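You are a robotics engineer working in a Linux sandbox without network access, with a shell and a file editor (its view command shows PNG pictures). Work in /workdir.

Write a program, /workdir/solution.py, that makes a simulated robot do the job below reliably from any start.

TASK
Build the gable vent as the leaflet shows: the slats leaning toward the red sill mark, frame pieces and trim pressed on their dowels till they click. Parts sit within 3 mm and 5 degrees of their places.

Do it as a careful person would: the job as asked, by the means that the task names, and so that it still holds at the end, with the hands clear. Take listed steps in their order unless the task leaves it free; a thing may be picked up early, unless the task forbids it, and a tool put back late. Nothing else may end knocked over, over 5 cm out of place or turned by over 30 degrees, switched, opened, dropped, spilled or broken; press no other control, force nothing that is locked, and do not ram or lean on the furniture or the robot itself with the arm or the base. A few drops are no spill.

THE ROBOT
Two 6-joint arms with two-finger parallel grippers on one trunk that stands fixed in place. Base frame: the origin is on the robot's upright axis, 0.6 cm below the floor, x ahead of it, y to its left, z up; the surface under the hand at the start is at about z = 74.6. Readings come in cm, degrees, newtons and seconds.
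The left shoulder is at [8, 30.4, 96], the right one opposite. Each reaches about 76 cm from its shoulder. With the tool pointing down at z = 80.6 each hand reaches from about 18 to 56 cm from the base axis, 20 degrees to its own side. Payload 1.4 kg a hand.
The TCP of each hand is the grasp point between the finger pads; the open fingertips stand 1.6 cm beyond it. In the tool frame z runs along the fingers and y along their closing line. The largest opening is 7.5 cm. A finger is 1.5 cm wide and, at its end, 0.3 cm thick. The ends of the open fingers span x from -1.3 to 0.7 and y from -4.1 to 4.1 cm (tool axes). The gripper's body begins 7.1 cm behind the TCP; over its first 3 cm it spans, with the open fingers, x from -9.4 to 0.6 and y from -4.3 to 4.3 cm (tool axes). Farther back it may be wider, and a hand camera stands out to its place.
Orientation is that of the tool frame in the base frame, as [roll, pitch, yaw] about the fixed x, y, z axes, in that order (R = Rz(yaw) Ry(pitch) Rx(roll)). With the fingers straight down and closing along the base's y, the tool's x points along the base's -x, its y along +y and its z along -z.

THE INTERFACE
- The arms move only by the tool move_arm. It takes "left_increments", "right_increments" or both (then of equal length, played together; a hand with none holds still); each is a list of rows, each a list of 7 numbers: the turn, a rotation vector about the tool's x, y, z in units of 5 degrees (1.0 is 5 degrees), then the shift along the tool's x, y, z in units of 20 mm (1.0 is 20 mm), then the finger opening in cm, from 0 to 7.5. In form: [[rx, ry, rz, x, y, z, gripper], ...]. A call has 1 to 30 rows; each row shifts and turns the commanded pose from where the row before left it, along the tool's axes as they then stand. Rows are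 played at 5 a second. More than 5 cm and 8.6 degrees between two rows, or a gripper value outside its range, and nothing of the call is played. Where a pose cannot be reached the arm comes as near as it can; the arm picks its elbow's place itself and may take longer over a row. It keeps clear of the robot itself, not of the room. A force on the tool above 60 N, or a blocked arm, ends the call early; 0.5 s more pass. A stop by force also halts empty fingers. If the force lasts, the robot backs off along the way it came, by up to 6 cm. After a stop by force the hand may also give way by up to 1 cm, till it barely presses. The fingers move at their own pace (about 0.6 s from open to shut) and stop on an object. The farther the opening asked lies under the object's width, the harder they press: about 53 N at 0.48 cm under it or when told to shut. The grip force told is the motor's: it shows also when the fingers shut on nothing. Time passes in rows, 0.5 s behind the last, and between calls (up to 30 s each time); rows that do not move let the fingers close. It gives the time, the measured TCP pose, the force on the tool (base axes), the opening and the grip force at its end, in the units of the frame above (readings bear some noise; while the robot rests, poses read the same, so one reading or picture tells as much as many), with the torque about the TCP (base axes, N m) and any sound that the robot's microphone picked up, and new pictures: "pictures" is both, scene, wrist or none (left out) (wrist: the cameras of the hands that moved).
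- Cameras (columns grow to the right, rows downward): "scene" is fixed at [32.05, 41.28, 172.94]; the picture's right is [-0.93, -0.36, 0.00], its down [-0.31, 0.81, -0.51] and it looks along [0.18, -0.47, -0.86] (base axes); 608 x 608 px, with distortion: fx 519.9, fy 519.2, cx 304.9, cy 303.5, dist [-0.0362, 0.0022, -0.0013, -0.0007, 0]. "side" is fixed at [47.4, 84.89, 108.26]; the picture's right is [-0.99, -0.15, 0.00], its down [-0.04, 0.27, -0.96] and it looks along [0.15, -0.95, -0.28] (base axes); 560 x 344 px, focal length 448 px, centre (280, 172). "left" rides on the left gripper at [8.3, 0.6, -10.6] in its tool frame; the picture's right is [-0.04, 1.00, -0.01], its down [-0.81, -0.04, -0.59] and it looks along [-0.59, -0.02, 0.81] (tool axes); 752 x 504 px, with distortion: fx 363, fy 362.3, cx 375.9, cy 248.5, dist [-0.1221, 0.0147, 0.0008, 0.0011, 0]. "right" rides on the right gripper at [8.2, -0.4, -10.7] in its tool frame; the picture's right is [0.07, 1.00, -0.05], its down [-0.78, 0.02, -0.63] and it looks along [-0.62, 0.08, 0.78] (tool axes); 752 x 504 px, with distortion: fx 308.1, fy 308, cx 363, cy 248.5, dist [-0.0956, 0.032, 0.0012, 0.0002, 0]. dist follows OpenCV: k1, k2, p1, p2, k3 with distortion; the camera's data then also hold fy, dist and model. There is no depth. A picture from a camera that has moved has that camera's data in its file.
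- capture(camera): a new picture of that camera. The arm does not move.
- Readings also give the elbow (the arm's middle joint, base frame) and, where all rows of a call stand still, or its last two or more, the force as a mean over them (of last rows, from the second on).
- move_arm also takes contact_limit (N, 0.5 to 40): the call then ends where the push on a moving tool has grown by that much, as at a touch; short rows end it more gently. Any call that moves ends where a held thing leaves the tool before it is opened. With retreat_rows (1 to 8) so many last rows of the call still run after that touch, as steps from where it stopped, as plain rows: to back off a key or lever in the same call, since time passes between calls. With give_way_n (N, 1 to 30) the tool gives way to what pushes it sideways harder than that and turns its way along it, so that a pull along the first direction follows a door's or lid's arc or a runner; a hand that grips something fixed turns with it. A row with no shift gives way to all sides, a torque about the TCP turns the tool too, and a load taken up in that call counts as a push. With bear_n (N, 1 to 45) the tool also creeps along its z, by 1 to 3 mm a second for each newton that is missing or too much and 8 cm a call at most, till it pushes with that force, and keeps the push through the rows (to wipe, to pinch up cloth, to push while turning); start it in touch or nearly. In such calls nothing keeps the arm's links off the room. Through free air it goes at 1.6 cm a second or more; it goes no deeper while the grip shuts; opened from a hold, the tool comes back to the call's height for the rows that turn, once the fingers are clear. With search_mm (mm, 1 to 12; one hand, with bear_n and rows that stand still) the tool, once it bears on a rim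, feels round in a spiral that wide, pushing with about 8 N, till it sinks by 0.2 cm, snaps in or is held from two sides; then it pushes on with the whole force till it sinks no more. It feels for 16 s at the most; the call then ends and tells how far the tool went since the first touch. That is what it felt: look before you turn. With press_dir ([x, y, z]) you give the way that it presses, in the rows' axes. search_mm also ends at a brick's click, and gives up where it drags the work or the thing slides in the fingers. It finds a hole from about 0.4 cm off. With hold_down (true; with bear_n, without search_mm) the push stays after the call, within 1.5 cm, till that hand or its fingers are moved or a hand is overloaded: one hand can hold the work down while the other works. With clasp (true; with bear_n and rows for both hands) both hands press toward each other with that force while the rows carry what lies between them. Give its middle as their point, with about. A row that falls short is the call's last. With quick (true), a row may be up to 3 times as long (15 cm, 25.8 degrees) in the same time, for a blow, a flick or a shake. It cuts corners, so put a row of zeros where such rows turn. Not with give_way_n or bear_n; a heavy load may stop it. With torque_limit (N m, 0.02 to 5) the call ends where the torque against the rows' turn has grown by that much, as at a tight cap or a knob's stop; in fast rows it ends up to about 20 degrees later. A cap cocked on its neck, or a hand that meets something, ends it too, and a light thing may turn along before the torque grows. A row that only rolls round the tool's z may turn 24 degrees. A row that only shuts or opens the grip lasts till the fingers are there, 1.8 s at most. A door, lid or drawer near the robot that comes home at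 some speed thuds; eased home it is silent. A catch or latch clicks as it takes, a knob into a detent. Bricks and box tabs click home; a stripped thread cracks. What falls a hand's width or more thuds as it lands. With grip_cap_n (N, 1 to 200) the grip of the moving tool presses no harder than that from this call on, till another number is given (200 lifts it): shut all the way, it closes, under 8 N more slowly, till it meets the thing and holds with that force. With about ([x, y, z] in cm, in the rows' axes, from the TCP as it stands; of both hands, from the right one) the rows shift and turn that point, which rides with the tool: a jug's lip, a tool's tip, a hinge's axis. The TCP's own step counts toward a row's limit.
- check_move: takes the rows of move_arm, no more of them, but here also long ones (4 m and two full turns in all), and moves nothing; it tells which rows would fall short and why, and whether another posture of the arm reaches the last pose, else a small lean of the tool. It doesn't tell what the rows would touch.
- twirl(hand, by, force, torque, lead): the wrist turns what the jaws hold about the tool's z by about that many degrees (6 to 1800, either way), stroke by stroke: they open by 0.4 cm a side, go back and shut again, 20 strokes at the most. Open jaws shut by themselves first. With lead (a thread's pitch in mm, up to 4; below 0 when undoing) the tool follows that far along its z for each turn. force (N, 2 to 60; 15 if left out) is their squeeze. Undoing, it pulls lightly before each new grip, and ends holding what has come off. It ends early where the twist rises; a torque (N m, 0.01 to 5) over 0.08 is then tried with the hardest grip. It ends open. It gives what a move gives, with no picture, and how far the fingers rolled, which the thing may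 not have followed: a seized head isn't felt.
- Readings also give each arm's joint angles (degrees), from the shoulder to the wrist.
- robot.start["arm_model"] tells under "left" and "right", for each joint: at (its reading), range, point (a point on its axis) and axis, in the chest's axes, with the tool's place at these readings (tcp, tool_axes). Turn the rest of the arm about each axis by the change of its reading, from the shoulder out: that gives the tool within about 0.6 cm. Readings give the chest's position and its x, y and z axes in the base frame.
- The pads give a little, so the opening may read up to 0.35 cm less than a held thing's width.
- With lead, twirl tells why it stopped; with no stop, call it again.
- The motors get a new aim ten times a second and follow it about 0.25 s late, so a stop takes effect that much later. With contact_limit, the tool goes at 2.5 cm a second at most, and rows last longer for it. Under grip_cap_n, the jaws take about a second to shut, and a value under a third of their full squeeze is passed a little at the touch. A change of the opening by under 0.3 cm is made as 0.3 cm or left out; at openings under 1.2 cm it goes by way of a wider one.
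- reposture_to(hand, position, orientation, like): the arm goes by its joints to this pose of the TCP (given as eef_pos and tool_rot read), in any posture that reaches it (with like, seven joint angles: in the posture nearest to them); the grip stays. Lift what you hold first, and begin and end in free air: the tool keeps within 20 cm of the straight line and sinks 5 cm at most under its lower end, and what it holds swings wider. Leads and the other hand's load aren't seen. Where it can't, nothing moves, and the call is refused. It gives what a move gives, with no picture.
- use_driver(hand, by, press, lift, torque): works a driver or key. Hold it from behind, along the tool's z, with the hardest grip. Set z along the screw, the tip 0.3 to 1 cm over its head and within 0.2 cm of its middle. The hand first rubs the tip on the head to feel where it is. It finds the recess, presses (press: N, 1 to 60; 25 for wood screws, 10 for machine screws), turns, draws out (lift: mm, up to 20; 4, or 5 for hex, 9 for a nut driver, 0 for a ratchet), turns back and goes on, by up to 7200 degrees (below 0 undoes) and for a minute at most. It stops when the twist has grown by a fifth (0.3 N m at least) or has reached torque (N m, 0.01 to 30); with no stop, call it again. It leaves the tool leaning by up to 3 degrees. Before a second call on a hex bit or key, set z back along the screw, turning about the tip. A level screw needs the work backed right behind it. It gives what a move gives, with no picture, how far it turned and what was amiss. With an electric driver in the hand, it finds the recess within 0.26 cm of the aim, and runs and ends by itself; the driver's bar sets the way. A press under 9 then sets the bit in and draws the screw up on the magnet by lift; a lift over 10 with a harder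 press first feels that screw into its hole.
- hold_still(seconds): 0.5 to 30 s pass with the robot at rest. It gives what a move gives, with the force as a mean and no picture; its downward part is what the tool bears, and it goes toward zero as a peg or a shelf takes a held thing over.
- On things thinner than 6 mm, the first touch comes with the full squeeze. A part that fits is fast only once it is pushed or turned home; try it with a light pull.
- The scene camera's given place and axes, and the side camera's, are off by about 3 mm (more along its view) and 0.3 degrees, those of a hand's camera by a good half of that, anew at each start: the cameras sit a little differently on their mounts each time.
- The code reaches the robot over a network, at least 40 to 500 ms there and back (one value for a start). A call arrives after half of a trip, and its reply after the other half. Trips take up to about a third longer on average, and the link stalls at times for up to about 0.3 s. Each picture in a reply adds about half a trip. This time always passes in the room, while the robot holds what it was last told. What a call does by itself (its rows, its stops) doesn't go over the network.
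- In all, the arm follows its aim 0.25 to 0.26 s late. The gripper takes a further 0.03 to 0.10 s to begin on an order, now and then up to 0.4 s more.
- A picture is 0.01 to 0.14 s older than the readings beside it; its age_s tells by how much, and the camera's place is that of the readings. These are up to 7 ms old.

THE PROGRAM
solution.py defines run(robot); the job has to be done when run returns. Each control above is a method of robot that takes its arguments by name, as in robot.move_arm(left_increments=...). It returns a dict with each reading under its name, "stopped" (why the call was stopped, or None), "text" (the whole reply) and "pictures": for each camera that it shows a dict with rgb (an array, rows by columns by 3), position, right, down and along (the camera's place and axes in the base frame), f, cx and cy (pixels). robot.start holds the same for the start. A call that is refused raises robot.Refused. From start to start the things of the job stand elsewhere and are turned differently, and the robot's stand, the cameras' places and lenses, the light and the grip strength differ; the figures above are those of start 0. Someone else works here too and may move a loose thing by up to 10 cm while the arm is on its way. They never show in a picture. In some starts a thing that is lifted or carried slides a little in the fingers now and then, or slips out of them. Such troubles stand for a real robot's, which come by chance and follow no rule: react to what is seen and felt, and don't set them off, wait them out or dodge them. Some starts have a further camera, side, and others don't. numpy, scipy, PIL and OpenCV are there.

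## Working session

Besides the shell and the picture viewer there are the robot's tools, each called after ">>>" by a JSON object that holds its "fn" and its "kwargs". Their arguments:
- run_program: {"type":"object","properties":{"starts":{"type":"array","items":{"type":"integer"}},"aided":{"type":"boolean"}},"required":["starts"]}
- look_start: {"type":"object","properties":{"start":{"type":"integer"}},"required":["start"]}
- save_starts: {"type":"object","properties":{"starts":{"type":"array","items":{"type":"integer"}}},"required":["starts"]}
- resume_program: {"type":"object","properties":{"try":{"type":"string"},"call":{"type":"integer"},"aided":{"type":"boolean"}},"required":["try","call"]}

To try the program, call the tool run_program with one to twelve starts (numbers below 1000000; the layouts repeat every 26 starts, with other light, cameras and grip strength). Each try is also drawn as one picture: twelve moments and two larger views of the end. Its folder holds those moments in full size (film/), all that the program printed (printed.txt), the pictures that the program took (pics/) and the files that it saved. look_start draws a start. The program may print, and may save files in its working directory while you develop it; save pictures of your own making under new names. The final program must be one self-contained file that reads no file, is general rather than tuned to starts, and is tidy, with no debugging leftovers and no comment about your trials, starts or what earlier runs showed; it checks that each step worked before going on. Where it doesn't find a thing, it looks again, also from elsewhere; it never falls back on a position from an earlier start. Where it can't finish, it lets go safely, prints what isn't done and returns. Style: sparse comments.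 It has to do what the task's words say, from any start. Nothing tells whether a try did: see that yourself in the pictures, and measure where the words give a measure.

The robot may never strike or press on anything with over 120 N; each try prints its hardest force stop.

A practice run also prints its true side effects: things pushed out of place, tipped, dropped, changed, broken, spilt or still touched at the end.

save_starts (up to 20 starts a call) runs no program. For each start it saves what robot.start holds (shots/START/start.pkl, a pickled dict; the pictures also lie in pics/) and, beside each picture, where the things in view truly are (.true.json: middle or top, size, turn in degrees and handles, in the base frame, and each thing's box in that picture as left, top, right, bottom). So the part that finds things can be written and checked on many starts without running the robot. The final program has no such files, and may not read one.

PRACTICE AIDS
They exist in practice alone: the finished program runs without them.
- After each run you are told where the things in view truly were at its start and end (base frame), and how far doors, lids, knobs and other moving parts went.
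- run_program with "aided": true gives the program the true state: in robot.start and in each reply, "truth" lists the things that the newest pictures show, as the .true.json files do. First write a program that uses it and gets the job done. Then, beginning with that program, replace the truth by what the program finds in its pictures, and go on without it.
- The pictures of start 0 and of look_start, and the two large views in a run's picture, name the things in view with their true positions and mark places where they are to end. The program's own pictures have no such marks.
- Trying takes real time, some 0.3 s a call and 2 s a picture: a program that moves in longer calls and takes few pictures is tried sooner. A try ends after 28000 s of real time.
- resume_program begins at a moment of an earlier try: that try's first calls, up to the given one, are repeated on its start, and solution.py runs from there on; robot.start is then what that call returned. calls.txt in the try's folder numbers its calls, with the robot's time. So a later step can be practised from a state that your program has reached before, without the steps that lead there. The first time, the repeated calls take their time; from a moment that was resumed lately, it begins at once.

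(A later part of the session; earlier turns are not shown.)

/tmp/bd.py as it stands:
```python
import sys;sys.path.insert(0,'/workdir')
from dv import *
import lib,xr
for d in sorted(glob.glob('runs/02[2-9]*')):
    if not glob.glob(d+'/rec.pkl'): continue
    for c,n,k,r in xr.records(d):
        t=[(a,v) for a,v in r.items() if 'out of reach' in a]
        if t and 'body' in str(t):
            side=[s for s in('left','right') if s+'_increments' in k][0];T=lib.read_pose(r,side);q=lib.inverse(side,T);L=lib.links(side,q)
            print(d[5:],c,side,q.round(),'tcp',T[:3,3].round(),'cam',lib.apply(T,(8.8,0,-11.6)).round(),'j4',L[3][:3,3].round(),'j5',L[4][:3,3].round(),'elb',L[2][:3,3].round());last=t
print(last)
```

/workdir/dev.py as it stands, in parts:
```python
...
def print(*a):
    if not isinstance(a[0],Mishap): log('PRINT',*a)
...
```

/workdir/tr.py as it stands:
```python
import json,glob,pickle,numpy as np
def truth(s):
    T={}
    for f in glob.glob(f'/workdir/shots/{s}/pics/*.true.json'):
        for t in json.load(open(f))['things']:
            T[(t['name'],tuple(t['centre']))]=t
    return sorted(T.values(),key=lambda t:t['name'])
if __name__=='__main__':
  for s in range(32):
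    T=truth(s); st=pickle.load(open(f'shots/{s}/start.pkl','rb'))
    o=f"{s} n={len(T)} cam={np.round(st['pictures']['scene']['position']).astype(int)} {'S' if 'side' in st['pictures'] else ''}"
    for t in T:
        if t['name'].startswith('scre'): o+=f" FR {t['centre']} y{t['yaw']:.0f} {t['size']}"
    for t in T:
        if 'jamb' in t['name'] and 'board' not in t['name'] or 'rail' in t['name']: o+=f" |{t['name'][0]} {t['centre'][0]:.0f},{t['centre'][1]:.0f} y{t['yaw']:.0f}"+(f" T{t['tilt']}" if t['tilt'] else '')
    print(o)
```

```bash
cd /workdir && sed -n 60,215p src/j_job.py; grep -n "def stroking" -A48 src/g_plan.py; cat bd.py
```

```text
                if mishap or self.world.edge is None or self.planner.spot_cost(self.world.frame.pose[None], [seat])[0] > 3 * HARD:
                    self.survey(mishap and mishap.place)
                    self.bring_frame()
                return self.fill(seat)
            except Mishap as error:
                print(mishap := error)
        raise mishap

    def fill(self, seat):
        fitting, seen = self.occupant(seat), 0
        for arm in self.arms.values() if fitting else ():
            if arm.held:
                self.set_down(arm)
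            seen = self.oversee(arm, fitting.part, fitting.part.pose, seen)
        if not seat.part:
            holder = next((arm for arm in self.arms.values() if arm.held), None)
            self.secure(fitting or self.mount(self.get_ready(holder or self.fetch(seat), seat), seat))
        self.check(seat.part, 0.5)

    def occupant(self, seat):
        for part in self.world.known():
            if part.kind == seat.kind and not isinstance(part.parent, Arm):
                for fitting in (Fitting(self.world, seat, part, flip) for flip in part.shape.flips[:2]):
                    if fitting.entered():
                        return fitting
        return None

    def close_on(self, part, grasp):
        """Takes hold of a part that lies free or is held out by the other hand."""
        world, arm, giver = self.world, grasp.arm, part.parent if isinstance(part.parent, Arm) else None

        def tool(back):
            return part.pose @ grasp.tool @ shift(-back * Z)

        if not giver:
            self.park(world.other(arm))
        arm.opening, planned, skew = grasp.opening, part.middle, apart(grasp.tool, grasp.squared)[1]
        self.travel(arm, arm.solve(tool(grasp.depth + 3.5)))
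        part.doubt(0.4, 0.08)
        try:
            views = self.confirm(part, arm.side, giver.side if giver else "scene")
        except Mishap:
            if self.surveyed:
                self.planner.failed_grasps.append(tool(0))
            raise
        loose = () if self.surveyed else world.known(part, *world.boards, *world.stack(world.frame))
        neighbours = [body for body in loose if norm(body.middle - planned) < 20]
        shifted = norm(part.middle - planned) > (2.5 if self.surveyed else 1)
        if not giver and (shifted or any(gone([body], views) for body in neighbours)):
            raise Mishap(f"things have moved near the {part.kind}", planned)
        try:
            self.glide(arm, tool(grasp.depth + 0.7))
            self.settle(arm, tool(grasp.depth + 0.7), 0.13, loose=arm.pose[:3, 2], tries=3)
            self.glide(arm, tool(0), 0.7)
            if self.settle(arm, tool(0), 0.15, tries=2) > 0.6:
                raise Mishap(f"the fingers didn't get round the {part.kind}", planned)
            pose = part.pose
            for newtons in (3, 9, 20, 200) if skew > 5 else (200,):  # a part that snaps round kicks its neighbours
                self.grip(arm, 0, grip_cap_n=newtons)
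            if not -0.5 < arm.width - grasp.width < 0.35 + skew / 20:
                raise Mishap(f"missed the {part.kind}", planned)
        except Mishap:
            self.planner.failed_grasps.append(tool(0))
            self.grip(arm, grasp.opening)
            self.withdraw(arm, -arm.pose[:3, 2], grasp.depth + 3.5)
            raise
        offset = (inv(arm.pose) @ pose @ grasp.tool)[:3, 3] * (1, 0, 1)
        part.put(arm.pose @ shift(offset) @ inv(grasp.squared), np.array((0.7, 2, 0.7)) + skew / 4,
                 np.array((0.15, 0.1, 0.15)) + skew / 60, arm, arm.pose)
        arm.held, arm.clasp, self.surveyed = part, min(arm.width, grasp.width), False
        if giver:
            self.let_go(giver, 2.5)
            self.withdraw(giver, -giver.pose[:3, 2], 6)

    def let_go(self, arm, wider):
        arm.held = None
        self.grip(arm, arm.width + wider)

    def withdraw(self, arm, direction, distance):
        """Moves straight out, then bends toward the shoulder as far as the reach demands."""
        home = unit((shoulder(arm.side) - arm.pose[:3, 3]) * (1, 1, 0))
        share = np.linspace(0, 1, int(distance / 1.2) + 3)[1:, None]
        paths = [arm.solve(shift(part * distance * (share * direction + share ** 2 * bend * home)) @ arm.pose)
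                 for part in (1, 0.6, 0.3) for bend in (0, 0.2, 0.5, 1)]
        self.follow(arm, next((p for p in paths if slack(p).min() > min(0, slack(arm.q) - 1)), paths[-1]))

    def set_down(self, arm):
        part, tool = arm.held, self.planner.resting_place(arm)
        self.travel(arm, arm.solve(shift(8 * Z) @ tool))
        self.glide(arm, shift(-0.4 * Z) @ tool, 0.7)
        part.forget()
        self.let_go(arm, 1.5)
        self.withdraw(arm, unit(Z - arm.pose[:3, 2]), 8)

    def bring_frame(self):
        """Slides the frame to where the hands reach the seats that are left."""
        world, frame, seats = self.world, self.world.frame, [seat for seat in self.seats if not seat.part]
        for _ in range(0 if any(arm.held for arm in self.arms.values()) else 6):
            way = self.planner.frame_way(seats, 0.5 if len(world.stack(frame)) == 1 else 4)
            grasp, way = self.planner.frame_grasp(way) if len(way) > 1 else (None, way)
            if not grasp:
                return
            arm, tight = grasp.arm, self.planner.side_room(way[1:]).min() < 0.7
            self.close_on(frame, grasp)
            stops, grip = [frame.pose, *way[1:], way[-1]], frame.local
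            tools = np.vstack([line(a, b, 1.2, 4) for a, b in zip(stops, stops[1:])]) @ inv(grip)
            ahead = unit(np.diff([arm.pose, *tools], axis=0)[:, :3, 3] * (1, 1, 0))
            try:
                self.push(arm, tools, min(len(world.stack(frame)) - 1, 3) * ahead, Z)
            finally:
                pose = arm.pose @ grip
                middle = np.r_[pose[:2, 3], world.table + frame.shape.half[2]]
                frame.put(shift(middle) @ turn("z", heading(pose[:2, 0])), (0.02, 0.02, 3), (0.7, 0.7, 0.02))
                self.let_go(arm, grasp.opening - arm.width)
                self.withdraw(arm, unit(Z - arm.pose[:3, 2]), 9)
                if tight:
                    self.mistrust(frame.middle)
            self.confirm(frame, arm.side, "scene")
            if tight:
                self.survey()

    def fetch(self, seat):
        parts = [part for part in self.world.known() if part.kind == seat.kind and not part.fixed]
        parts = [part for part in parts if self.world.over_frame(part)] or parts
        options = [(grasp, part) for part in parts if (grasp := self.planner.first_grasp(part, seat)) and grasp.cost < NO]
        if not options:
            if parts and self.surveyed:
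                self.draw(parts[0])
            raise Mishap(f"no grasp on a {seat.kind}", parts[0].middle if parts else None)
        grasp, part = min(options, key=lambda o: o[0].cost)
        self.close_on(part, grasp)
        self.lift(grasp.arm, grasp)
        return grasp.arm

    def poise(self, part, place, newtons, stroke=0 * Z):
        """Brings the shut fingers over a place of a part; gives the arm, its pose in touch, and the place in tool axes."""
        cost, arm, tool = self.planner.pressing(apply(part.pose, place), newtons, stroke)
        if cost >= NO:
            raise Mishap(f"no way to press the {part.kind}", part.middle)
        grip = inv(part.pose) @ tool
        self.park(self.world.other(arm))
        arm.opening = 0
        self.travel(arm, arm.solve(shift(3 * Z) @ tool))
        self.confirm(part, arm.side)
        return arm, part.pose @ grip, apply(inv(grip), place)

    def touch(self, arm, tool):
        self.glide(arm, shift(0.7 * Z) @ tool)
        self.settle(arm, shift(0.3 * Z) @ tool, 0.12, loose=Z, tries=3)

    def draw(self, part):
        place, stroke = self.planner.stroking(part)
        arm, tool, point = self.poise(part, place, 4, stroke)
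        self.touch(arm, tool)
        rows = np.arange(28)
        forces = np.outer(np.interp(rows, (0, 2, 25, 27), (0, 4, 4, 0)), 0.3 * unit(stroke) - Z)
308:    def stroking(self, part):
309-        """Where to put a fingertip on a part that can't be grasped, and how to draw it to where it can be."""
310-        world, top, here, options = self.world, Handle.facing(part, part.pose[2, :3]), part.local, []
311-        arm = min(world.arms.values(), key=lambda a: norm(shoulder(a.side) - part.middle))
312-        grips = top.tools(grid((-1, 1), [0], range(-60, 61, 10), [0.5], [1], (-12, 0, 12), (-8, 0, 8)))
313-        for end, bearing, length in grid((-1, 1), range(-105, 106, 15), (3, 6, 9, 12)):
314-            place = apply(top.pose, top.half * (0, end, 1) - (0, 1.5 * end, 0.1))
315-            point, drawn = apply(part.pose, place), np.linspace(0, length, 12)
316-            direction = turn("z", heading(end * part.pose[:2, 1]) + bearing)[:3, 0]
317-            trailing = 2 * np.degrees(np.arctan(np.tan(np.radians(bearing / 2)) * np.exp(-drawn / top.half[1] / 1.6)))
318-            way = shift(point + np.outer(drawn, direction)) @ turn("z", bearing - trailing) @ shift(-point) @ part.pose
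319-            gaps = world.clearance(apply(way, part.shape.hull), 0, world.known(part))
320-            shove = length * np.maximum.accumulate((gaps < np.minimum(gaps[0], 0) - 0.15).any(1)).mean()
321-            cost = (1 + self.strokes) * shove ** 3 + length / 3 + NO * (world.inland(way[-1, :3, 3]) < 5) + RANDOM.uniform(0, 2)
322-            reach = strain(arm.solve_roughly(shift(2 * X + 5 * Z) @ way[-1] @ grips)).min()
323-            options.append((cost + reach, cost, place, length * direction, way[-1]))
324-
325-        def outcome(option):
326-            _, cost, place, stroke, pose = option
327-            part.local = here @ inv(part.pose) @ pose
328-            cost += self.picks(arm, part, top)[1][0]
329-            part.local = here
330-            pressing = self.pressing(apply(part.pose, place), 4, stroke)[0]
331-            return cost + pressing + 3 * NO * (pressing >= NO)
332-
333-        self.strokes += 1
334-        return min(sorted(options, key=lambda o: o[0])[:10], key=outcome)[2:4]
335-
336-    def resting_place(self, arm):
337-        """A pose of the hand in which it can let go of its part, just above the table."""
338-        world, part = self.world, arm.held
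339-        grip, things = inv(part.local), world.known(part)
340-
341-        def unpack(x):
342-            poses = turn("z", x[:, 3]) @ turn("y", 90 * x[:, 0].astype(int))
343-            poses[:, :3, 3] = np.c_[x[:, 1], x[:, 2] * SIDE[arm.side], world.table + 0.5 + abs(poses[:, 2, :3]) @ part.shape.half]
344-            return poses
345-
346-        def cheap(x):
347-            reach = sum(strain(arm.solve_roughly(shift(up * Z) @ unpack(x) @ grip)) for up in (0, 8))
348-            return reach + shortage(world.inland(unpack(x)[:, :3, 3]), 7, 20) + norm(x[:, 1:3] - (42, 30)) / 10
349-
350-        def dear(x):
351-            return (crowding(world.clearance(apply(unpack(x), part.shape.hull), 0, things))
352-                    + crowding(world.hand_clearance(unpack(x) @ grip, arm.width + 1.5, things)))
353-
354-        return unpack(search(cheap, dear, (0, 25, 8, -180), (3.99, 60, 58, 180), 12000, fixed=1)[0][:1])[0] @ grip
355-
356-    def side_room(self, poses):
# board displacements over runs, and the calls at which they jumped
from dv import *
import sys
for run in sys.argv[1:]:
  for d in sorted(glob.glob(f'runs/{run}_start*')):
    R=rec(d);o=''
    for name in ('slat board','jamb board'):
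        P=[(c,*t['centre'][:2],t['yaw']) for c,n,k,r in R if n=='capture' for t in r.get('truth') or [] if t['name']==name]
        if not P: continue
        P=np.array(P);j=norm(np.diff(P[:,1:3],axis=0));D=norm(P[-1,1:3]-P[0,1:3])
        if D>.8: o+=f' {name[0]} {D:.1f}cm {P[-1,3]-P[0,3]:.0f}deg '+' '.join(f'{P[i+1,0]:.0f}:{j[i]:.1f}' for i in np.flatnonzero(j>.7))
    if o: print(d[5:],o)
```

```bash
cd /workdir && grep -c "no grasp" runs/0[34]*/printed.txt | grep -v ":0" | tr '\n' ' '; echo; for d in runs/0[34]*_start*; do s=${d##*start}; [ $((s%26)) = 1 ] && echo -n "$d "; done; echo; awk '$0 ~ /./' runs/049_start521/calls.txt | sed -n '700,704p'
```

```text
runs/039_start131/printed.txt:1 runs/039_start135/printed.txt:10 runs/049_start521/printed.txt:4 
runs/030_start53 runs/032_start53 runs/033_start79 runs/036_start105 runs/039_start131 runs/040_start157 runs/044_start261 runs/046_start313 runs/049_start521 
700 1298.2 s move_arm
701 1303.7 s move_arm
702 1304.9 s hold_still
703 1305.1 s capture
704 1308.2 s move_arm
```

```bash
cd /workdir && sed -n 208,300p src/j_job.py; ls runs/039_start135 runs/046_start313 | head -40; python3 - <<'E'
from tr import truth
for s in list(range(32))+[54,60,77,79,419]+[s for s in range(500,519) if s!=509]:
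    T=truth(s);b=[t for t in T if t['name']=='slat board']
    for t in T:
        if t['name'] in('short trim','frame rail') and t['centre'][0]>65: print(s,s%26,t['name'],t['centre'],t['yaw'],t['tilt'],b[0]['centre'][:2] if b else '')
E
```

```text
        self.settle(arm, shift(0.3 * Z) @ tool, 0.12, loose=Z, tries=3)

    def draw(self, part):
        place, stroke = self.planner.stroking(part)
        arm, tool, point = self.poise(part, place, 4, stroke)
        self.touch(arm, tool)
        rows = np.arange(28)
        forces = np.outer(np.interp(rows, (0, 2, 25, 27), (0, 4, 4, 0)), 0.3 * unit(stroke) - Z)
        self.push(arm, shift(np.outer(ramp(rows, 3, 24), stroke)) @ tool, forces, point)
        self.withdraw(arm, Z, 7)

    def lift(self, arm, grasp):
        """Takes the held part up, or puts it back if something else comes along."""
        world, part, start, askew = self.world, arm.held, arm.pose, arm.width > grasp.width + 0.04
        bases = [world.frame] if world.over_frame(part) else world.boards if askew else []
        for rise in (2.5, 5) if askew else (7,):
            self.withdraw(arm, Z, rise)
            if arm.width > grasp.width + 0.35 or (arm.tool(arm.goal) - arm.pose)[2, 3] > 3 or self.came_along(arm, *bases):
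                self.put_back(arm, start, grasp.opening - arm.width)
                self.planner.failed_grasps.append(start)
                raise Mishap(f"the {part.kind} doesn't come free", part.middle)

    def came_along(self, arm, *bases):
        views = self.look(arm.side, "scene") if bases else []
        return any(gone(self.world.stack(base), views) and not self.trace_on_table(base, views) for base in bases)

    def put_back(self, arm, tool, wider):
        self.glide(arm, tool, 0.5)
        arm.held.put(tool @ arm.held.local, 3, 0.5)
        self.let_go(arm, wider)
        self.withdraw(arm, -arm.pose[:3, 2], 7)

    def get_ready(self, arm, seat):
        """Passes the part from hand to hand till one holds it so that it can be seated."""
        part = arm.held
        for limit in (14, 20, 30, NO):
            part.doubt((0.5, 3, 0.5), (0.25, 0.05, 0.25), arm.pose)
            self.confirm(part, arm.side, "scene")
            cost = self.planner.seating(arm, seat)[0]
            if cost < limit:
                return arm
            _, pose, grasp = self.planner.handover(arm, part, seat, inv(part.local)[None], arm.width, np.zeros(1))
            if (grasp.cost >= NO or limit == NO) and cost < NO + 12:
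                return arm
            if grasp.cost >= NO or limit == NO:
                self.set_down(arm)
                raise Mishap(f"no way to hand the {part.kind} over", arm.pose[:3, 3])
            self.travel(arm, arm.solve(pose @ inv(part.local)))
            part.doubt((0.5, 3, 0.5), (0.2, 0.05, 0.2), arm.pose)
            self.confirm(part, arm.side, "scene")
            if norm(apply(part.pose, part.shape.hull) - apply(pose, part.shape.hull)).max() < 2:
                self.close_on(part, grasp)
                self.park(arm)
                arm = grasp.arm

    def mount(self, arm, seat):
        """Sets the held part onto its dowels or into its slots, and lets go."""
        world, part = self.world, arm.held
        _, flip, release = self.planner.seating(arm, seat)
        fitting, self.clicked = Fitting(world, seat, part, flip), False
        self.park(world.other(arm))
        self.travel(arm, arm.solve(fitting.tool(fitting.top + 2.5)))
        try:
            self.insert(arm, fitting, release + 0.2)
        except Mishap:
            if not self.clicked:
                self.back_out(arm, fitting)
                raise
        part.put(fitting.pose(0.2 if fitting.pins else 0), (1, 0.3, 0.1), (0.03, 0.05, 0.3 + release), world.frame)
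        self.let_go(arm, 1.6 if fitting.pins else 0.8)
        self.withdraw(arm, fitting.up, 7)
        return fitting

    def back_out(self, arm, fitting):
        """Lifts the part out, rocking it so that the frame doesn't come along."""
        start, inside = arm.pose, arm.held and fitting.heights().min() < fitting.top - 0.2
        heights = np.arange(0.3, min(fitting.top, 4), 0.3)
        tools = shift(np.outer(heights, fitting.up)) @ start @ turn("y", 4 * np.sin(3 * heights))
        if inside and slack(arm.solve(tools)).min() > 0:
            self.push(arm, tools, np.zeros((len(tools), 3)), Z)
        self.withdraw(arm, fitting.up, 6)
        if inside and fitting.pins and self.came_along(arm, self.world.frame):
            self.put_back(arm, start, 0.8)

    def oversee(self, helper, part, pose, seen=0, postures=()):
        """Brings the free hand's camera to where it sees a side of a part that will be at this pose."""
        spots = grid((-1, 1), (-1, -0.5, 0.5, 1), (-1, 1))
        sides = unit(spots * (1, 0.2, 0) @ pose[:3, :3].T + 0.55 * Z)
        shown = sides[:, 2] > 0.2
        return self.watch(helper, apply(pose, spots[shown] * part.shape.half), sides[shown], 8, seen, postures)

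    def check(self, part, doubt):
        """Looks with both hands at a part and at the frame, either of which may have been shifted."""
runs/039_start135:
calls.txt
film.png
printed.txt
solution.py

runs/046_start313:
calls.txt
ck_111.pkl
ck_169.pkl
ck_233.pkl
ck_304.pkl
ck_347.pkl
ck_386.pkl
ck_40.pkl
ck_426.pkl
ck_471.pkl
ck_516.pkl
ck_566.pkl
ck_619.pkl
ck_682.pkl
film.png
log.txt
ov
printed.txt
rec.pkl
solution.py
st
1 1 frame rail [67.0, -26.5, 75.8] 37.0 90 [50.5, -33.2]
1 1 short trim [67.8, -38.3, 75.2] 72.0 9 [50.5, -33.2]
2 2 short trim [68.4, -32.5, 76.1] -177.0 4 [47.9, -26.5]
4 4 frame rail [65.3, -25.0, 76.5] 1.0 90 [47.3, -32.8]
4 4 short trim [65.9, -41.1, 76.3] -12.0 5 [47.3, -32.8]
5 5 frame rail [65.4, -26.3, 76.2] -146.0 94 [49.0, -37.2]
6 6 short trim [66.8, -34.9, 76.4] -7.0 7 [49.6, -29.5]
15 15 frame rail [69.0, -33.8, 78.6] -105.0 0 
15 15 short trim [71.5, -49.1, 76.3] 162.0 7 
16 16 frame rail [66.2, -38.2, 74.3] -87.0 90 [40.3, -41.0]
21 21 frame rail [65.5, -19.8, 76.0] -7.0 89 [48.6, -29.5]
27 1 frame rail [67.0, -26.5, 75.8] 37.0 90 [50.5, -33.2]
27 1 short trim [67.8, -38.3, 75.2] 73.0 9 [50.5, -33.2]
28 2 short trim [68.4, -32.5, 76.1] -177.0 4 [47.9, -26.5]
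30 4 frame rail [65.3, -25.0, 76.5] 1.0 90 [47.3, -32.8]
30 4 short trim [65.9, -41.1, 76.3] -12.0 5 [47.3, -32.8]
31 5 frame rail [65.4, -26.2, 76.2] -146.0 94 [49.0, -37.2]
54 2 short trim [68.4, -32.5, 76.1] -177.0 4 [47.9, -26.5]
79 1 frame rail [67.0, -26.5, 75.8] 37.0 90 [50.5, -33.2]
79 1 short trim [67.8, -38.3, 75.2] 73.0 9 [50.5, -33.2]
500 6 short trim [66.8, -34.9, 76.4] -7.0 7 [49.6, -29.5]
510 16 frame rail [66.2, -38.2, 74.3] -87.0 90 [40.3, -41.0]
515 21 frame rail [65.5, -19.8, 76.0] -7.0 89 [48.6, -29.5]
```

```bash
cd /workdir && for d in runs/030_start53 runs/032_start53 runs/033_start79 runs/036_start105 runs/040_start157 runs/044_start261 runs/046_start313; do echo "$d: $(grep -c 'no grasp' $d/log.txt) nograsp $(grep -ci 'draw ' $d/log.txt)"; done; grep -l "no grasp" runs/04[0-6]*/log.txt | while read f; do echo $f $(grep -c "no grasp" $f); done; timeout 500 python3 bd.py 040 041 042 043 044 045 046 2>&1 | tail -30
```

```text
runs/030_start53: 12 nograsp 0
runs/032_start53: 2 nograsp 1
runs/033_start79: 2 nograsp 1
runs/036_start105: 2 nograsp 1
runs/040_start157: 2 nograsp 1
runs/044_start261: 2 nograsp 1
runs/046_start313: 2 nograsp 1
runs/040_start157/log.txt 2
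runs/040_start171/log.txt 3
runs/044_start261/log.txt 2
runs/044_start276/log.txt 1
runs/046_start313/log.txt 2
runs/046_start348/log.txt 1
040_start171  s 3.9cm -4deg 271:3.7
Traceback (most recent call last):
  File "/workdir/bd.py", line 6, in <module>
    R=rec(d);o=''
  File "/workdir/dv.py", line 35, in rec
    f=open(d+'/rec.pkl','rb');out=[]
FileNotFoundError: [Errno 2] No such file or directory: 'runs/042_start240/rec.pkl'
```

```bash
cd /workdir && sed -n 1,307p src/g_plan.py
```

```text
# ---------------------------------------------------------------- planning

HARD, NO = 9.0, 40.0  # costs from which a seat is better brought nearer, and from which a thing can't be done
RANDOM = np.random.default_rng(0)
# A grasp's figures: which way round, place along the part, tilt, depth, gap beside the part, skew in yaw and in roll.
WAY, ALONG, TILT, DEPTH, GAP, YAW, ROLL = range(7)
FINGER_BALLS = [(0, 1.1, 0.65), (0, 0, 0.7), (-1.3, 0, 0.7), (-0.2, -1.5, 0.9), (-1.5, -1.5, 0.9), (-2.8, -1.5, 0.9),
                (-0.6, -3.3, 1.3), (-2.4, -3.3, 1.3), (-4.2, -3.3, 1.3), (-1.1, -5.5, 1.8), (-4.3, -5.5, 1.8),
                (-7.5, -5.5, 1.8)]
ROUGH_HAND = np.array([(x, k * (r - 0.45), z, r, k) for x, z, r in FINGER_BALLS for k in (-1, 1)]
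                      + [(x, y, -7.8, 2.3, 0) for x, y in grid((-7.8, -4.4, -1), (-3.4, 0, 3.4))]
                      + [(*ball, 0) for ball in HAND_BALLS])
ROUGH_RADII = np.r_[ROUGH_HAND[:, 3], np.full(sum(len(c) for _, c in LIMBS), LIMB_RADIUS)]
SHY_RADII = ROUGH_RADII + 1.3 * (ROUGH_RADII == LIMB_RADIUS)  # the robot keeps its arms farther apart than they are thick
SLIPPED = shift(0.3 * Z) @ turn("y", 6)  # how a grip may give while its part is worked in
LENS, GAZE = np.array([8.3, 0, -10.6]), np.array([-0.6, 0, 0.8])


def search(cheap, dear, low, high, count=3000, share=250, rounds=3, first=None, fixed=0):
    """Random search in a box. `dear` is only added for the samples that `cheap` ranks best. Best come first."""
    low, high = np.array(low, float), np.array(high, float)
    x = RANDOM.uniform(low, high, (count, len(low)))
    x = first(x) if first else x
    found, costs = x[:0], np.zeros(0)
    for k in range(rounds + 1):
        cost = in_batches(cheap, x, 500)
        best = np.argsort(cost + RANDOM.uniform(0, 6 if k == 0 else 20, len(x)))[:share]
        found, costs = np.vstack([found, x[best]]), np.r_[costs, cost[best] + in_batches(dear, x[best], 300)]
        order = np.argsort(costs)
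        found, costs = found[order], costs[order]
        x = np.repeat(found[:20], share // 12, 0)
        steps = RANDOM.normal(size=x.shape) * (high - low) * 0.12 / 2 ** k * (RANDOM.random(x.shape) < 0.6)
        x[:, fixed:] = np.clip(x + steps, low, high)[:, fixed:]
    return found, costs


def shortage(value, least, weight):
    """A cost that grows as a margin shrinks, and forbids what is under the least."""
    return np.where(value > least, weight / np.maximum(value, least), NO + weight / least + 2 * (least - value) / weight)


def strain(q):
    return shortage(slack(q), 2, 8) + (q[..., 4] / 70) ** 4


def crowding(gaps, weight=0.3):
    return (shortage(gaps, 0.06, weight) - weight / 3).sum(-1)


def grazing(tools):
    """The cost of a hand camera that looks level rather than down."""
    level = 1 + tools[..., 2, :3] @ GAZE
    return 2 * level + 5 * level ** 4


def rough_hand(tools, width):
    return apply(tools, ROUGH_HAND[:, :3] + np.multiply.outer(width, ROUGH_HAND[:, 4:] * Y) / 2)


def rough_arm(arm, q, width):
    return np.concatenate([rough_hand(arm.base @ forward(arm.side, q + arm.errors[0]), width), arm.limbs(q)], -2)


def ball_gap(a, b):
    square = (a * a).sum(-1)[..., None] + (b * b).sum(-1)[..., None, :] - 2 * a @ np.swapaxes(b, -1, -2)
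    return (np.sqrt(np.maximum(square, 0)) - SHY_RADII[:a.shape[-2], None] - SHY_RADII[:b.shape[-2]]).min((-1, -2))


class Handle:
    """A bar to be gripped across its x from the side of its z; `pose` places it in its part."""

    def __init__(self, pose, half, weight=1.0):
        self.pose, self.half, self.weight = pose, half, weight

    @classmethod
    def facing(cls, part, direction):
        pose = max(turn("y", (0, 90, 180, 270)), key=lambda T: T[:3, 2] @ direction)
        return cls(pose, abs(pose[:3, :3].T @ part.shape.half), part.shape.half.prod() / 30)

    def bounds(self, skew):
        high = np.array([1, self.half[1] - 1.2, 68, min(2 * self.half[2] - 0.1, 3.4), 1.3, 42 * skew, 30 * skew])
        low = -high
        low[[DEPTH, GAP]] = 0.35, 0.3
        return low, high

    def tools(self, x, skew=1):
        return (self.pose @ shift(x[:, [ALONG]] * Y + (self.half[2] - x[:, [DEPTH]]) * Z) @ turn("z", skew * x[:, YAW])
                @ turn("y", skew * x[:, ROLL]) @ turn("x", x[:, TILT]) @ turn("z", np.where(x[:, WAY] > 0, 90, -90))
                @ DOWN @ shift(-TIP * Z))

    def opening(self, x):
        yaw, roll = np.radians(abs(x[:, [YAW, ROLL]])).T
        return 2 * (self.half[0] / np.cos(yaw) + (0.8 + x[:, DEPTH]) * np.tan(yaw) + x[:, DEPTH] * np.sin(roll) + x[:, GAP])

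    def closing_way(self, x, tools, width):
        """For each grasp and spot of the pads, the points passed in closing to this width."""
        across = np.linspace(width, self.opening(x), 8).T / 2
        points = np.hstack([across, -across])[:, None, :, None] * Y + PAD[:, None]
        return apply(tools, points.reshape(len(x), -1, 3)).reshape(-1, 16, 3)

    def insecurity(self, x):
        bite = x[:, DEPTH] - self.half[0] * np.radians(abs(x[:, ROLL]))
        skew = abs(x[:, YAW]) * self.half[1] / 60 + abs(x[:, ROLL]) / 5 * max(self.half[0], 1)
        from_lens = box_distance(apply(inv(self.pose) @ self.tools(x), LENS[None])[:, 0], np.array([[0 * Z, self.half]]))
        from_end = self.half[1] - abs(x[:, ALONG]) - self.half[0] * np.tan(np.radians(abs(x[:, YAW])))
        return (shortage(bite, 0.3, 1.5) * (1 + self.weight * (x[:, ALONG] / 4) ** 2) + (x[:, TILT] / 60) ** 2
                + skew * (1 + 25 * ramp(from_end, 1.6, 0) ** 2)
                + (0.45 / x[:, GAP]) ** 2 + (5 / np.maximum(from_lens - 1.5, 0.5)) ** 2 + NO * (self.opening(x) > WIDEST))


def mostly_straight(x):
    x[:, [YAW, ROLL]] *= RANDOM.random((len(x), 2)) < 0.45
    return x


def varied(x, costs, count):
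    """The best grasp of each sort."""
    sorts = np.c_[x[:, WAY] > 0, np.rint(x[:, ALONG] / 1.2), np.rint(x[:, TILT] / 18)]
    index = np.sort(np.unique(sorts, axis=0, return_index=True)[1])
    return index[costs[index] < NO][:count]


class Grasp:
    def __init__(self, arm, handle, x, cost):
        self.arm, self.cost, self.width, self.up = arm, cost, 2 * handle.half[0], handle.pose[:3, 2]
        self.tool, self.squared = handle.tools(x[None])[0], handle.tools(x[None], 0)[0]
        self.opening, self.depth = min(handle.opening(x[None])[0], WIDEST), x[DEPTH] / np.cos(np.radians(x[TILT]))


class Planner:
    def __init__(self, world):
        self.world, self.failed_grasps, self.strokes = world, [], 0

    def picks(self, arm, part, handle, more_cheap=lambda x: 0, more_dear=lambda x: 0, skew=1):
        world, pose, others = self.world, part.pose, self.world.known(part)
        if part.kind == "slat" and abs(pose[2, 2]) > 0.9:  # a skew grip would wedge it in its rack
            skew = 0

        def cheap(x):
            tools = pose @ handle.tools(x)
            reach = np.maximum(*(strain(arm.solve_roughly(tools @ shift(-back * Z))) for back in (0, 5)))
            known_bad = sum(8 * np.exp(-norm(between(tool, tools) / (25, 25, 25, 4, 4, 4))) for tool in self.failed_grasps)
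            return handle.insecurity(x) + reach + grazing(tools) / 2 + known_bad + more_cheap(x)

        def sweeping(x):
            """A part swings round in a skew grasp, and shoves what is in its way."""
            level = x * (np.arange(7) != ROLL)
            tools = shift(0.4 * Z) @ pose @ handle.tools(level)
            hulls = [apply(tools @ inv(handle.tools(level, left)), part.shape.hull) for left in np.linspace(1, 0, 5)]
            gaps = np.array([world.clearance(hull, 0, others)[:, 1:] for hull in hulls[1:]])
            on_board = np.maximum.accumulate(((gaps < -0.05) & [b in world.boards for b in others]).any(2)).mean(0)
            return 7 * ramp(gaps[-1], -0.1, -0.7).sum(1) + (on_board * norm(hulls[-1] - hulls[0]).max(1) / 1.5) ** 3

        def catching(x):
            own, pads = world.stack(part), handle.closing_way(x, pose @ handle.tools(x, 0), 2 * handle.half[0] + 0.3)
            gaps = np.c_[world.clearance(handle.closing_way(x, pose @ handle.tools(x), 0.5), 0, world.known(*own))[:, 1:],
                         world.clearance(pads, 0, own)[:, 1:]]
            return 11 * np.sqrt(ramp(gaps.min(1), 0.08, -0.05).reshape(len(x), -1).sum(1))

        def approach(tools):
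            """The camera needs room on the way in, and a view of the part."""
            things, camera = world.known(*world.stack(part)), HAND_BALLS[3]
            sight = world.clearance(apply(tools, np.linspace(LENS - 5 * Z, 0 * Z, 14)), 0, things)
            room = world.clearance(apply(tools, camera[:3] - np.outer(range(1, 6), Z)), camera[3], things)
            return (crowding(world.hand_clearance(tools @ shift(-6 * Z), WIDEST, [])) + crowding(room[:, 1:])
                    + 6 * ramp(sight[:, 1:].min(1), 0.5, -0.3))

        def dear(x):
            tools = pose @ handle.tools(x)
            return (crowding(world.hand_clearance(tools, handle.opening(x), [part, *others])) + more_dear(x) + catching(x)
                    + approach(tools) + (sweeping(x) if skew else 0))

        return search(cheap, dear, *handle.bounds(skew), count=6000, rounds=4, first=mostly_straight)

    def seatings(self, arm, part, seat, grips):
        """For grips in the part's axes: the cost of reaching the seat the better way round, and which way that is."""
        poses = self.world.seat_pose(seat) @ part.shape.flips[:2]
        tools = poses[:, None] @ grips
        up, threaded = poses[0, :3, 2], part.kind in ("rail", "short trim")
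        above, out = (2 * part.shape.half[2] + 2) * up, unit((poses[0, :3, 3] - shoulder(arm.side)) * (1, 1, 0))
        steps = (-1.5 * up, above + (0.4 + threaded) * X, above + (1.4 + threaded) * out)
        low, high, stretched = (strain(arm.solve_roughly(shift(step) @ tools)) for step in steps)
        cost = np.maximum(low, high) + 4 * (stretched > NO)
        pad = apply(grips, [[0, 0, 0.6]])[:, 0]
        tilt = np.degrees(np.arccos(np.clip(-grips[:, 2, 2], -1, 1)))
        awkward = (tilt / 35) ** 2 + (pad[:, 1] / part.shape.half[1] * 4) ** 2 + NO * (abs(grips[:, 0, 1]) < 0.98)
        return cost.min(0) + awkward + grazing(grips), cost.argmin(0)

    def room_at_seat(self, part, seat, grips, flips):
        """The cost of the hand's room at the seat, and how far above it a slat is better let go."""
        heights, left_to_press = (np.arange(0, 3.1, 0.6), 0) if part.kind == "slat" else (np.zeros(1), 0.3)
        tools = [self.world.seat_pose(seat) @ shift(up * Z) @ part.shape.flips[flips] @ grips for up in heights + left_to_press]
        width, things = 2 * part.shape.half[0] + 0.7, self.world.known(part)
        cost = np.array([crowding(self.world.hand_clearance(t, width, things)) for t in tools]) + heights[:, None]
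        return cost.min(0), heights[cost.argmin(0)]

    def seating(self, arm, seat):
        """For the part as it is held: the cost of seating it, its way round, and the height at which to let go."""
        part, grips = arm.held, inv(arm.held.local)[None]
        reach, flips = self.seatings(arm, part, seat, grips)
        room, heights = self.room_at_seat(part, seat, grips, flips)
        return reach[0] + 1.4 * room[0], part.shape.flips[flips[0]], heights[0]

    def seating_cost(self, arm, part, seat, handle):
        def cheap(x):
            return self.seatings(arm, part, seat, handle.tools(x, 0))[0]

        def dear(x):
            grips = handle.tools(x, 0) @ SLIPPED
            return self.room_at_seat(part, seat, grips, self.seatings(arm, part, seat, grips)[1])[0]
        return cheap, dear

    def first_grasp(self, part, seat):
        """The best way to take a part up, be it carried straight to its seat or handed over."""
        handle, options = Handle.facing(part, part.pose[2, :3]), []
        arms = [a for a in self.world.arms.values() if norm((part.middle - shoulder(a.side))[:2]) < 66 + part.shape.half[1]]
        upright = handle.pose[2, 2] > 0.9
        for arm in arms if upright else ():
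            reach, room = self.seating_cost(arm, part, seat, handle)
            x, costs = self.picks(arm, part, handle, reach, room)
            options.append(Grasp(arm, handle, x[0], costs[0] + np.clip(1.5 * (reach(x[:1])[0] - 7), 0, 8)))
        if min([o.cost for o in options], default=NO) < 13:
            arms = []
        for arm, urge in itertools.product(arms, {0, upright / 6}):
            def aside(x):  # a grasp at one end that leans away leaves room for the other hand
                return urge * x[:, ALONG] / handle.half[1] * x[:, TILT]

            x, costs = self.picks(arm, part, handle, aside)
            costs -= aside(x)
            index = varied(x, costs, 50)
            if len(index):
                k, _, taking = self.handover(arm, part, seat, handle.tools(x[index], 0), 2 * handle.half[0], costs[index])
                options.append(Grasp(arm, handle, x[index[k]], min(taking.cost + 2, costs[index[k]] / 4 + 0.7 * NO)))
        return min(options, key=lambda o: o.cost, default=None)

    def handover(self, giver, part, seat, grips, width, grip_costs):
        """Which of the giver's grips, the part's pose between the hands, and the other hand's grasp."""
        world, taker, handle = self.world, self.world.other(giver), Handle.facing(part, Z)
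        (reach, room), (givers_reach, _) = (self.seating_cost(arm, part, seat, handle) for arm in (taker, giver))
        low, high = handle.bounds(0)
        low[GAP] = high[GAP] = 1.0

        def seat_or_pass_back(x):
            return handle.insecurity(x) + np.minimum(reach(x), 12 + np.clip(givers_reach(x).min(), 3, 11))

        x, costs = search(seat_or_pass_back, room, low, high, count=6000, share=1000, rounds=0)
        index = varied(x, np.minimum(costs, NO - 1), 70)
        x, costs, takes = x[index], costs[index], handle.tools(x[index])
        hands = rough_hand(takes, handle.opening(x))
        pairs = np.array([shortage(ball_gap(hand, hands), 0.9, 4) for hand in rough_hand(grips, width)])
        pairs += np.add.outer(grip_costs, costs)
        first, second = np.unravel_index(np.argsort(pairs, axis=None)[:120], pairs.shape)
        wrists = [apply(T, [[-4.4, 0, -22]])[:, 0] for T in (grips[first], takes[second])]
        left = unit(wrists[0] - wrists[1]) * SIDE[giver.side]
        ahead = unit(np.cross(left, wrists[0] + wrists[1]))
        level = shift(0 * left)
        level[:, :3, :3] = np.stack([ahead, left, np.cross(ahead, left)], 1)

        def unpack(y):
            k = y[:, 0].astype(int)
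            poses = shift(y[:, 1:4]) @ turn("z", y[:, 4]) @ turn("x", y[:, 5]) @ turn("y", y[:, 6]) @ level[k]
            return k, poses, giver.solve_roughly(poses @ grips[first[k]]), taker.solve_roughly(poses @ takes[second[k]])

        def cheap(y):
            k, poses, giving, taking = unpack(y)
            backed = [arm.solve_roughly(poses @ grip @ shift(-6 * Z))
                      for arm, grip in ((giver, grips[first[k]]), (taker, takes[second[k]]))]
            return (pairs[first[k], second[k]] + sum(map(strain, (giving, taking, *backed))) + (y[:, 3] - world.table) / 10
                    + 4 * ramp(world.inland(y[:, 1:4]), 14, 2))

        def dear(y):
            _, poses, giving, taking = unpack(y)
            arms, things = [rough_arm(giver, giving, width), rough_arm(taker, taking, 5)], world.known(part)
            gaps = [world.clearance(balls, ROUGH_RADII + 1.5, things) for balls in arms]
            gaps.append(world.clearance(apply(poses, part.shape.hull), 1.5, things))
            return sum(crowding(g.min(1, keepdims=True), 1) for g in gaps) + shortage(ball_gap(*arms), 0.8, 1)

        y, cost = search(cheap, dear, (0, 26, -16, world.table + 8, -45, -45, -100),
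                         (len(first) - 1e-6, 52, 16, world.table + 28, 45, 45, 25), count=8000, share=150, fixed=1)
        (k,), (pose,) = unpack(y[:1])[:2]
        return first[k], pose, Grasp(taker, handle, x[second[k]], cost[0])

    def pressing(self, point, newtons, stroke=0 * Z):
        """The arm and the pose of its shut fingers that bear on a point, or stroke from it, with the least twist in the wrist."""
        world, options = self.world, []
        steps, lean = np.linspace(0 * Z, stroke, 1 + int(norm(stroke) / 1.5)), 50 if stroke.any() else 33

        def unpack(x):
            tools = turn("x", x[:, 0]) @ turn("y", x[:, 1]) @ turn("z", x[:, 2]) @ DOWN
            tips = apply(tools, FINGERTIPS)
            weights = np.exp((tips[..., 2].min(1, keepdims=True) - tips[..., 2]) / 0.03)
            return shift(point - np.einsum("nk,nkj->nj", weights / weights.sum(1, keepdims=True), tips)) @ tools

        for arm in world.arms.values():
            def cheap(x):
                q = arm.solve_roughly(unpack(x))
                give = arm.give(q + arm.errors[0], -newtons * Z, apply(inv(arm.base), point))
                return (strain(q) + strain(arm.solve_roughly(shift(stroke + 3 * Z) @ unpack(x))) + abs(q[:, 5]) / 200
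                        + 8 * np.log1p(((give / (25, 25, 25, 4, 4, 4)) ** 2).sum(1)))

            def dear(x):
                return sum(crowding(world.hand_clearance(shift(s + 0.5 * Z) @ unpack(x), 0, world.known())) for s in steps)

            x, costs = search(cheap, dear, (-lean, -lean, -180), (lean, lean, 180), count=9000, share=100, rounds=4)
            options.append((costs[0], arm, unpack(x[:1])[0]))
        return min(options, key=lambda o: o[0])
```

```bash
cd /workdir && for r in 033 036 044 045 046; do timeout 200 python3 bd.py $r 2>&1 | grep -v "^ \|Traceback" | tail -12; done; for d in 033_start79 036_start105 040_start157 044_start261 046_start313 040_start171 044_start276 046_start348; do echo $d; grep -i -A1 "stroking\|draw " runs/$d/log.txt | cut -c1-220 | head -6; done
```

```text
033_start57  j 2.9cm -5deg 75:2.6 182:1.2
033_start64  s 1.5cm 3deg 56:1.5
033_start79  s 4.4cm -1deg 754:4.2
036_start74  s 24.8cm -25deg 56:1.7 745:1.1 750:27.6 j 15.1cm -28deg 770:14.8
033_start79
744   draw short trim@[ 68 -38  75]
747    see r bo51/190 SH65/61 [-0.   -0.08  0.01 -0.   -0.   -0.  ]
036_start105
720   draw short trim@[ 68 -38  75]
723    see r bo60/194 SH64/80 [-0.01  0.09  0.02 -0.01 -0.01 -0.  ]
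040_start157
690   draw short trim@[ 68 -38  75]
691    adrift 1 [ 0.31 -0.97  1.64 -0.81 -0.26 -0.27] [-14.  63. -36. -64.   7.   8.]
044_start261
694   draw short trim@[ 68 -38  75]
695    adrift 1 [ 0.11 -0.82  1.98 -1.27 -0.45 -0.6 ] [-16.  62. -34. -66.  14.  14.]
046_start313
700   draw short trim@[ 68 -38  75]
701    adrift 1 [-0.02  1.59 -2.75  1.03  0.19 -0.04] [-14.  63. -36. -66.   5.   1.]
040_start171
699   draw slat@[ 60 -37  78]
703    see r bo69/124 fr65/21 SL79/155 [ 0.01  0.04 -0.04  0.01  0.    0.  ]
--
724   draw slat@[ 59 -36  78]
727    see r bo69/128 fr65/24 SL52/116 [ 0.95  4.32 -0.59 -0.29  0.05 -0.07]
--
044_start276
046_start348
239   draw rail@[ 71 -14  74]
242    see r bo50/146 RA63/154 [ 0.04  0.42  0.08  0.04 -0.    0.  ]
```

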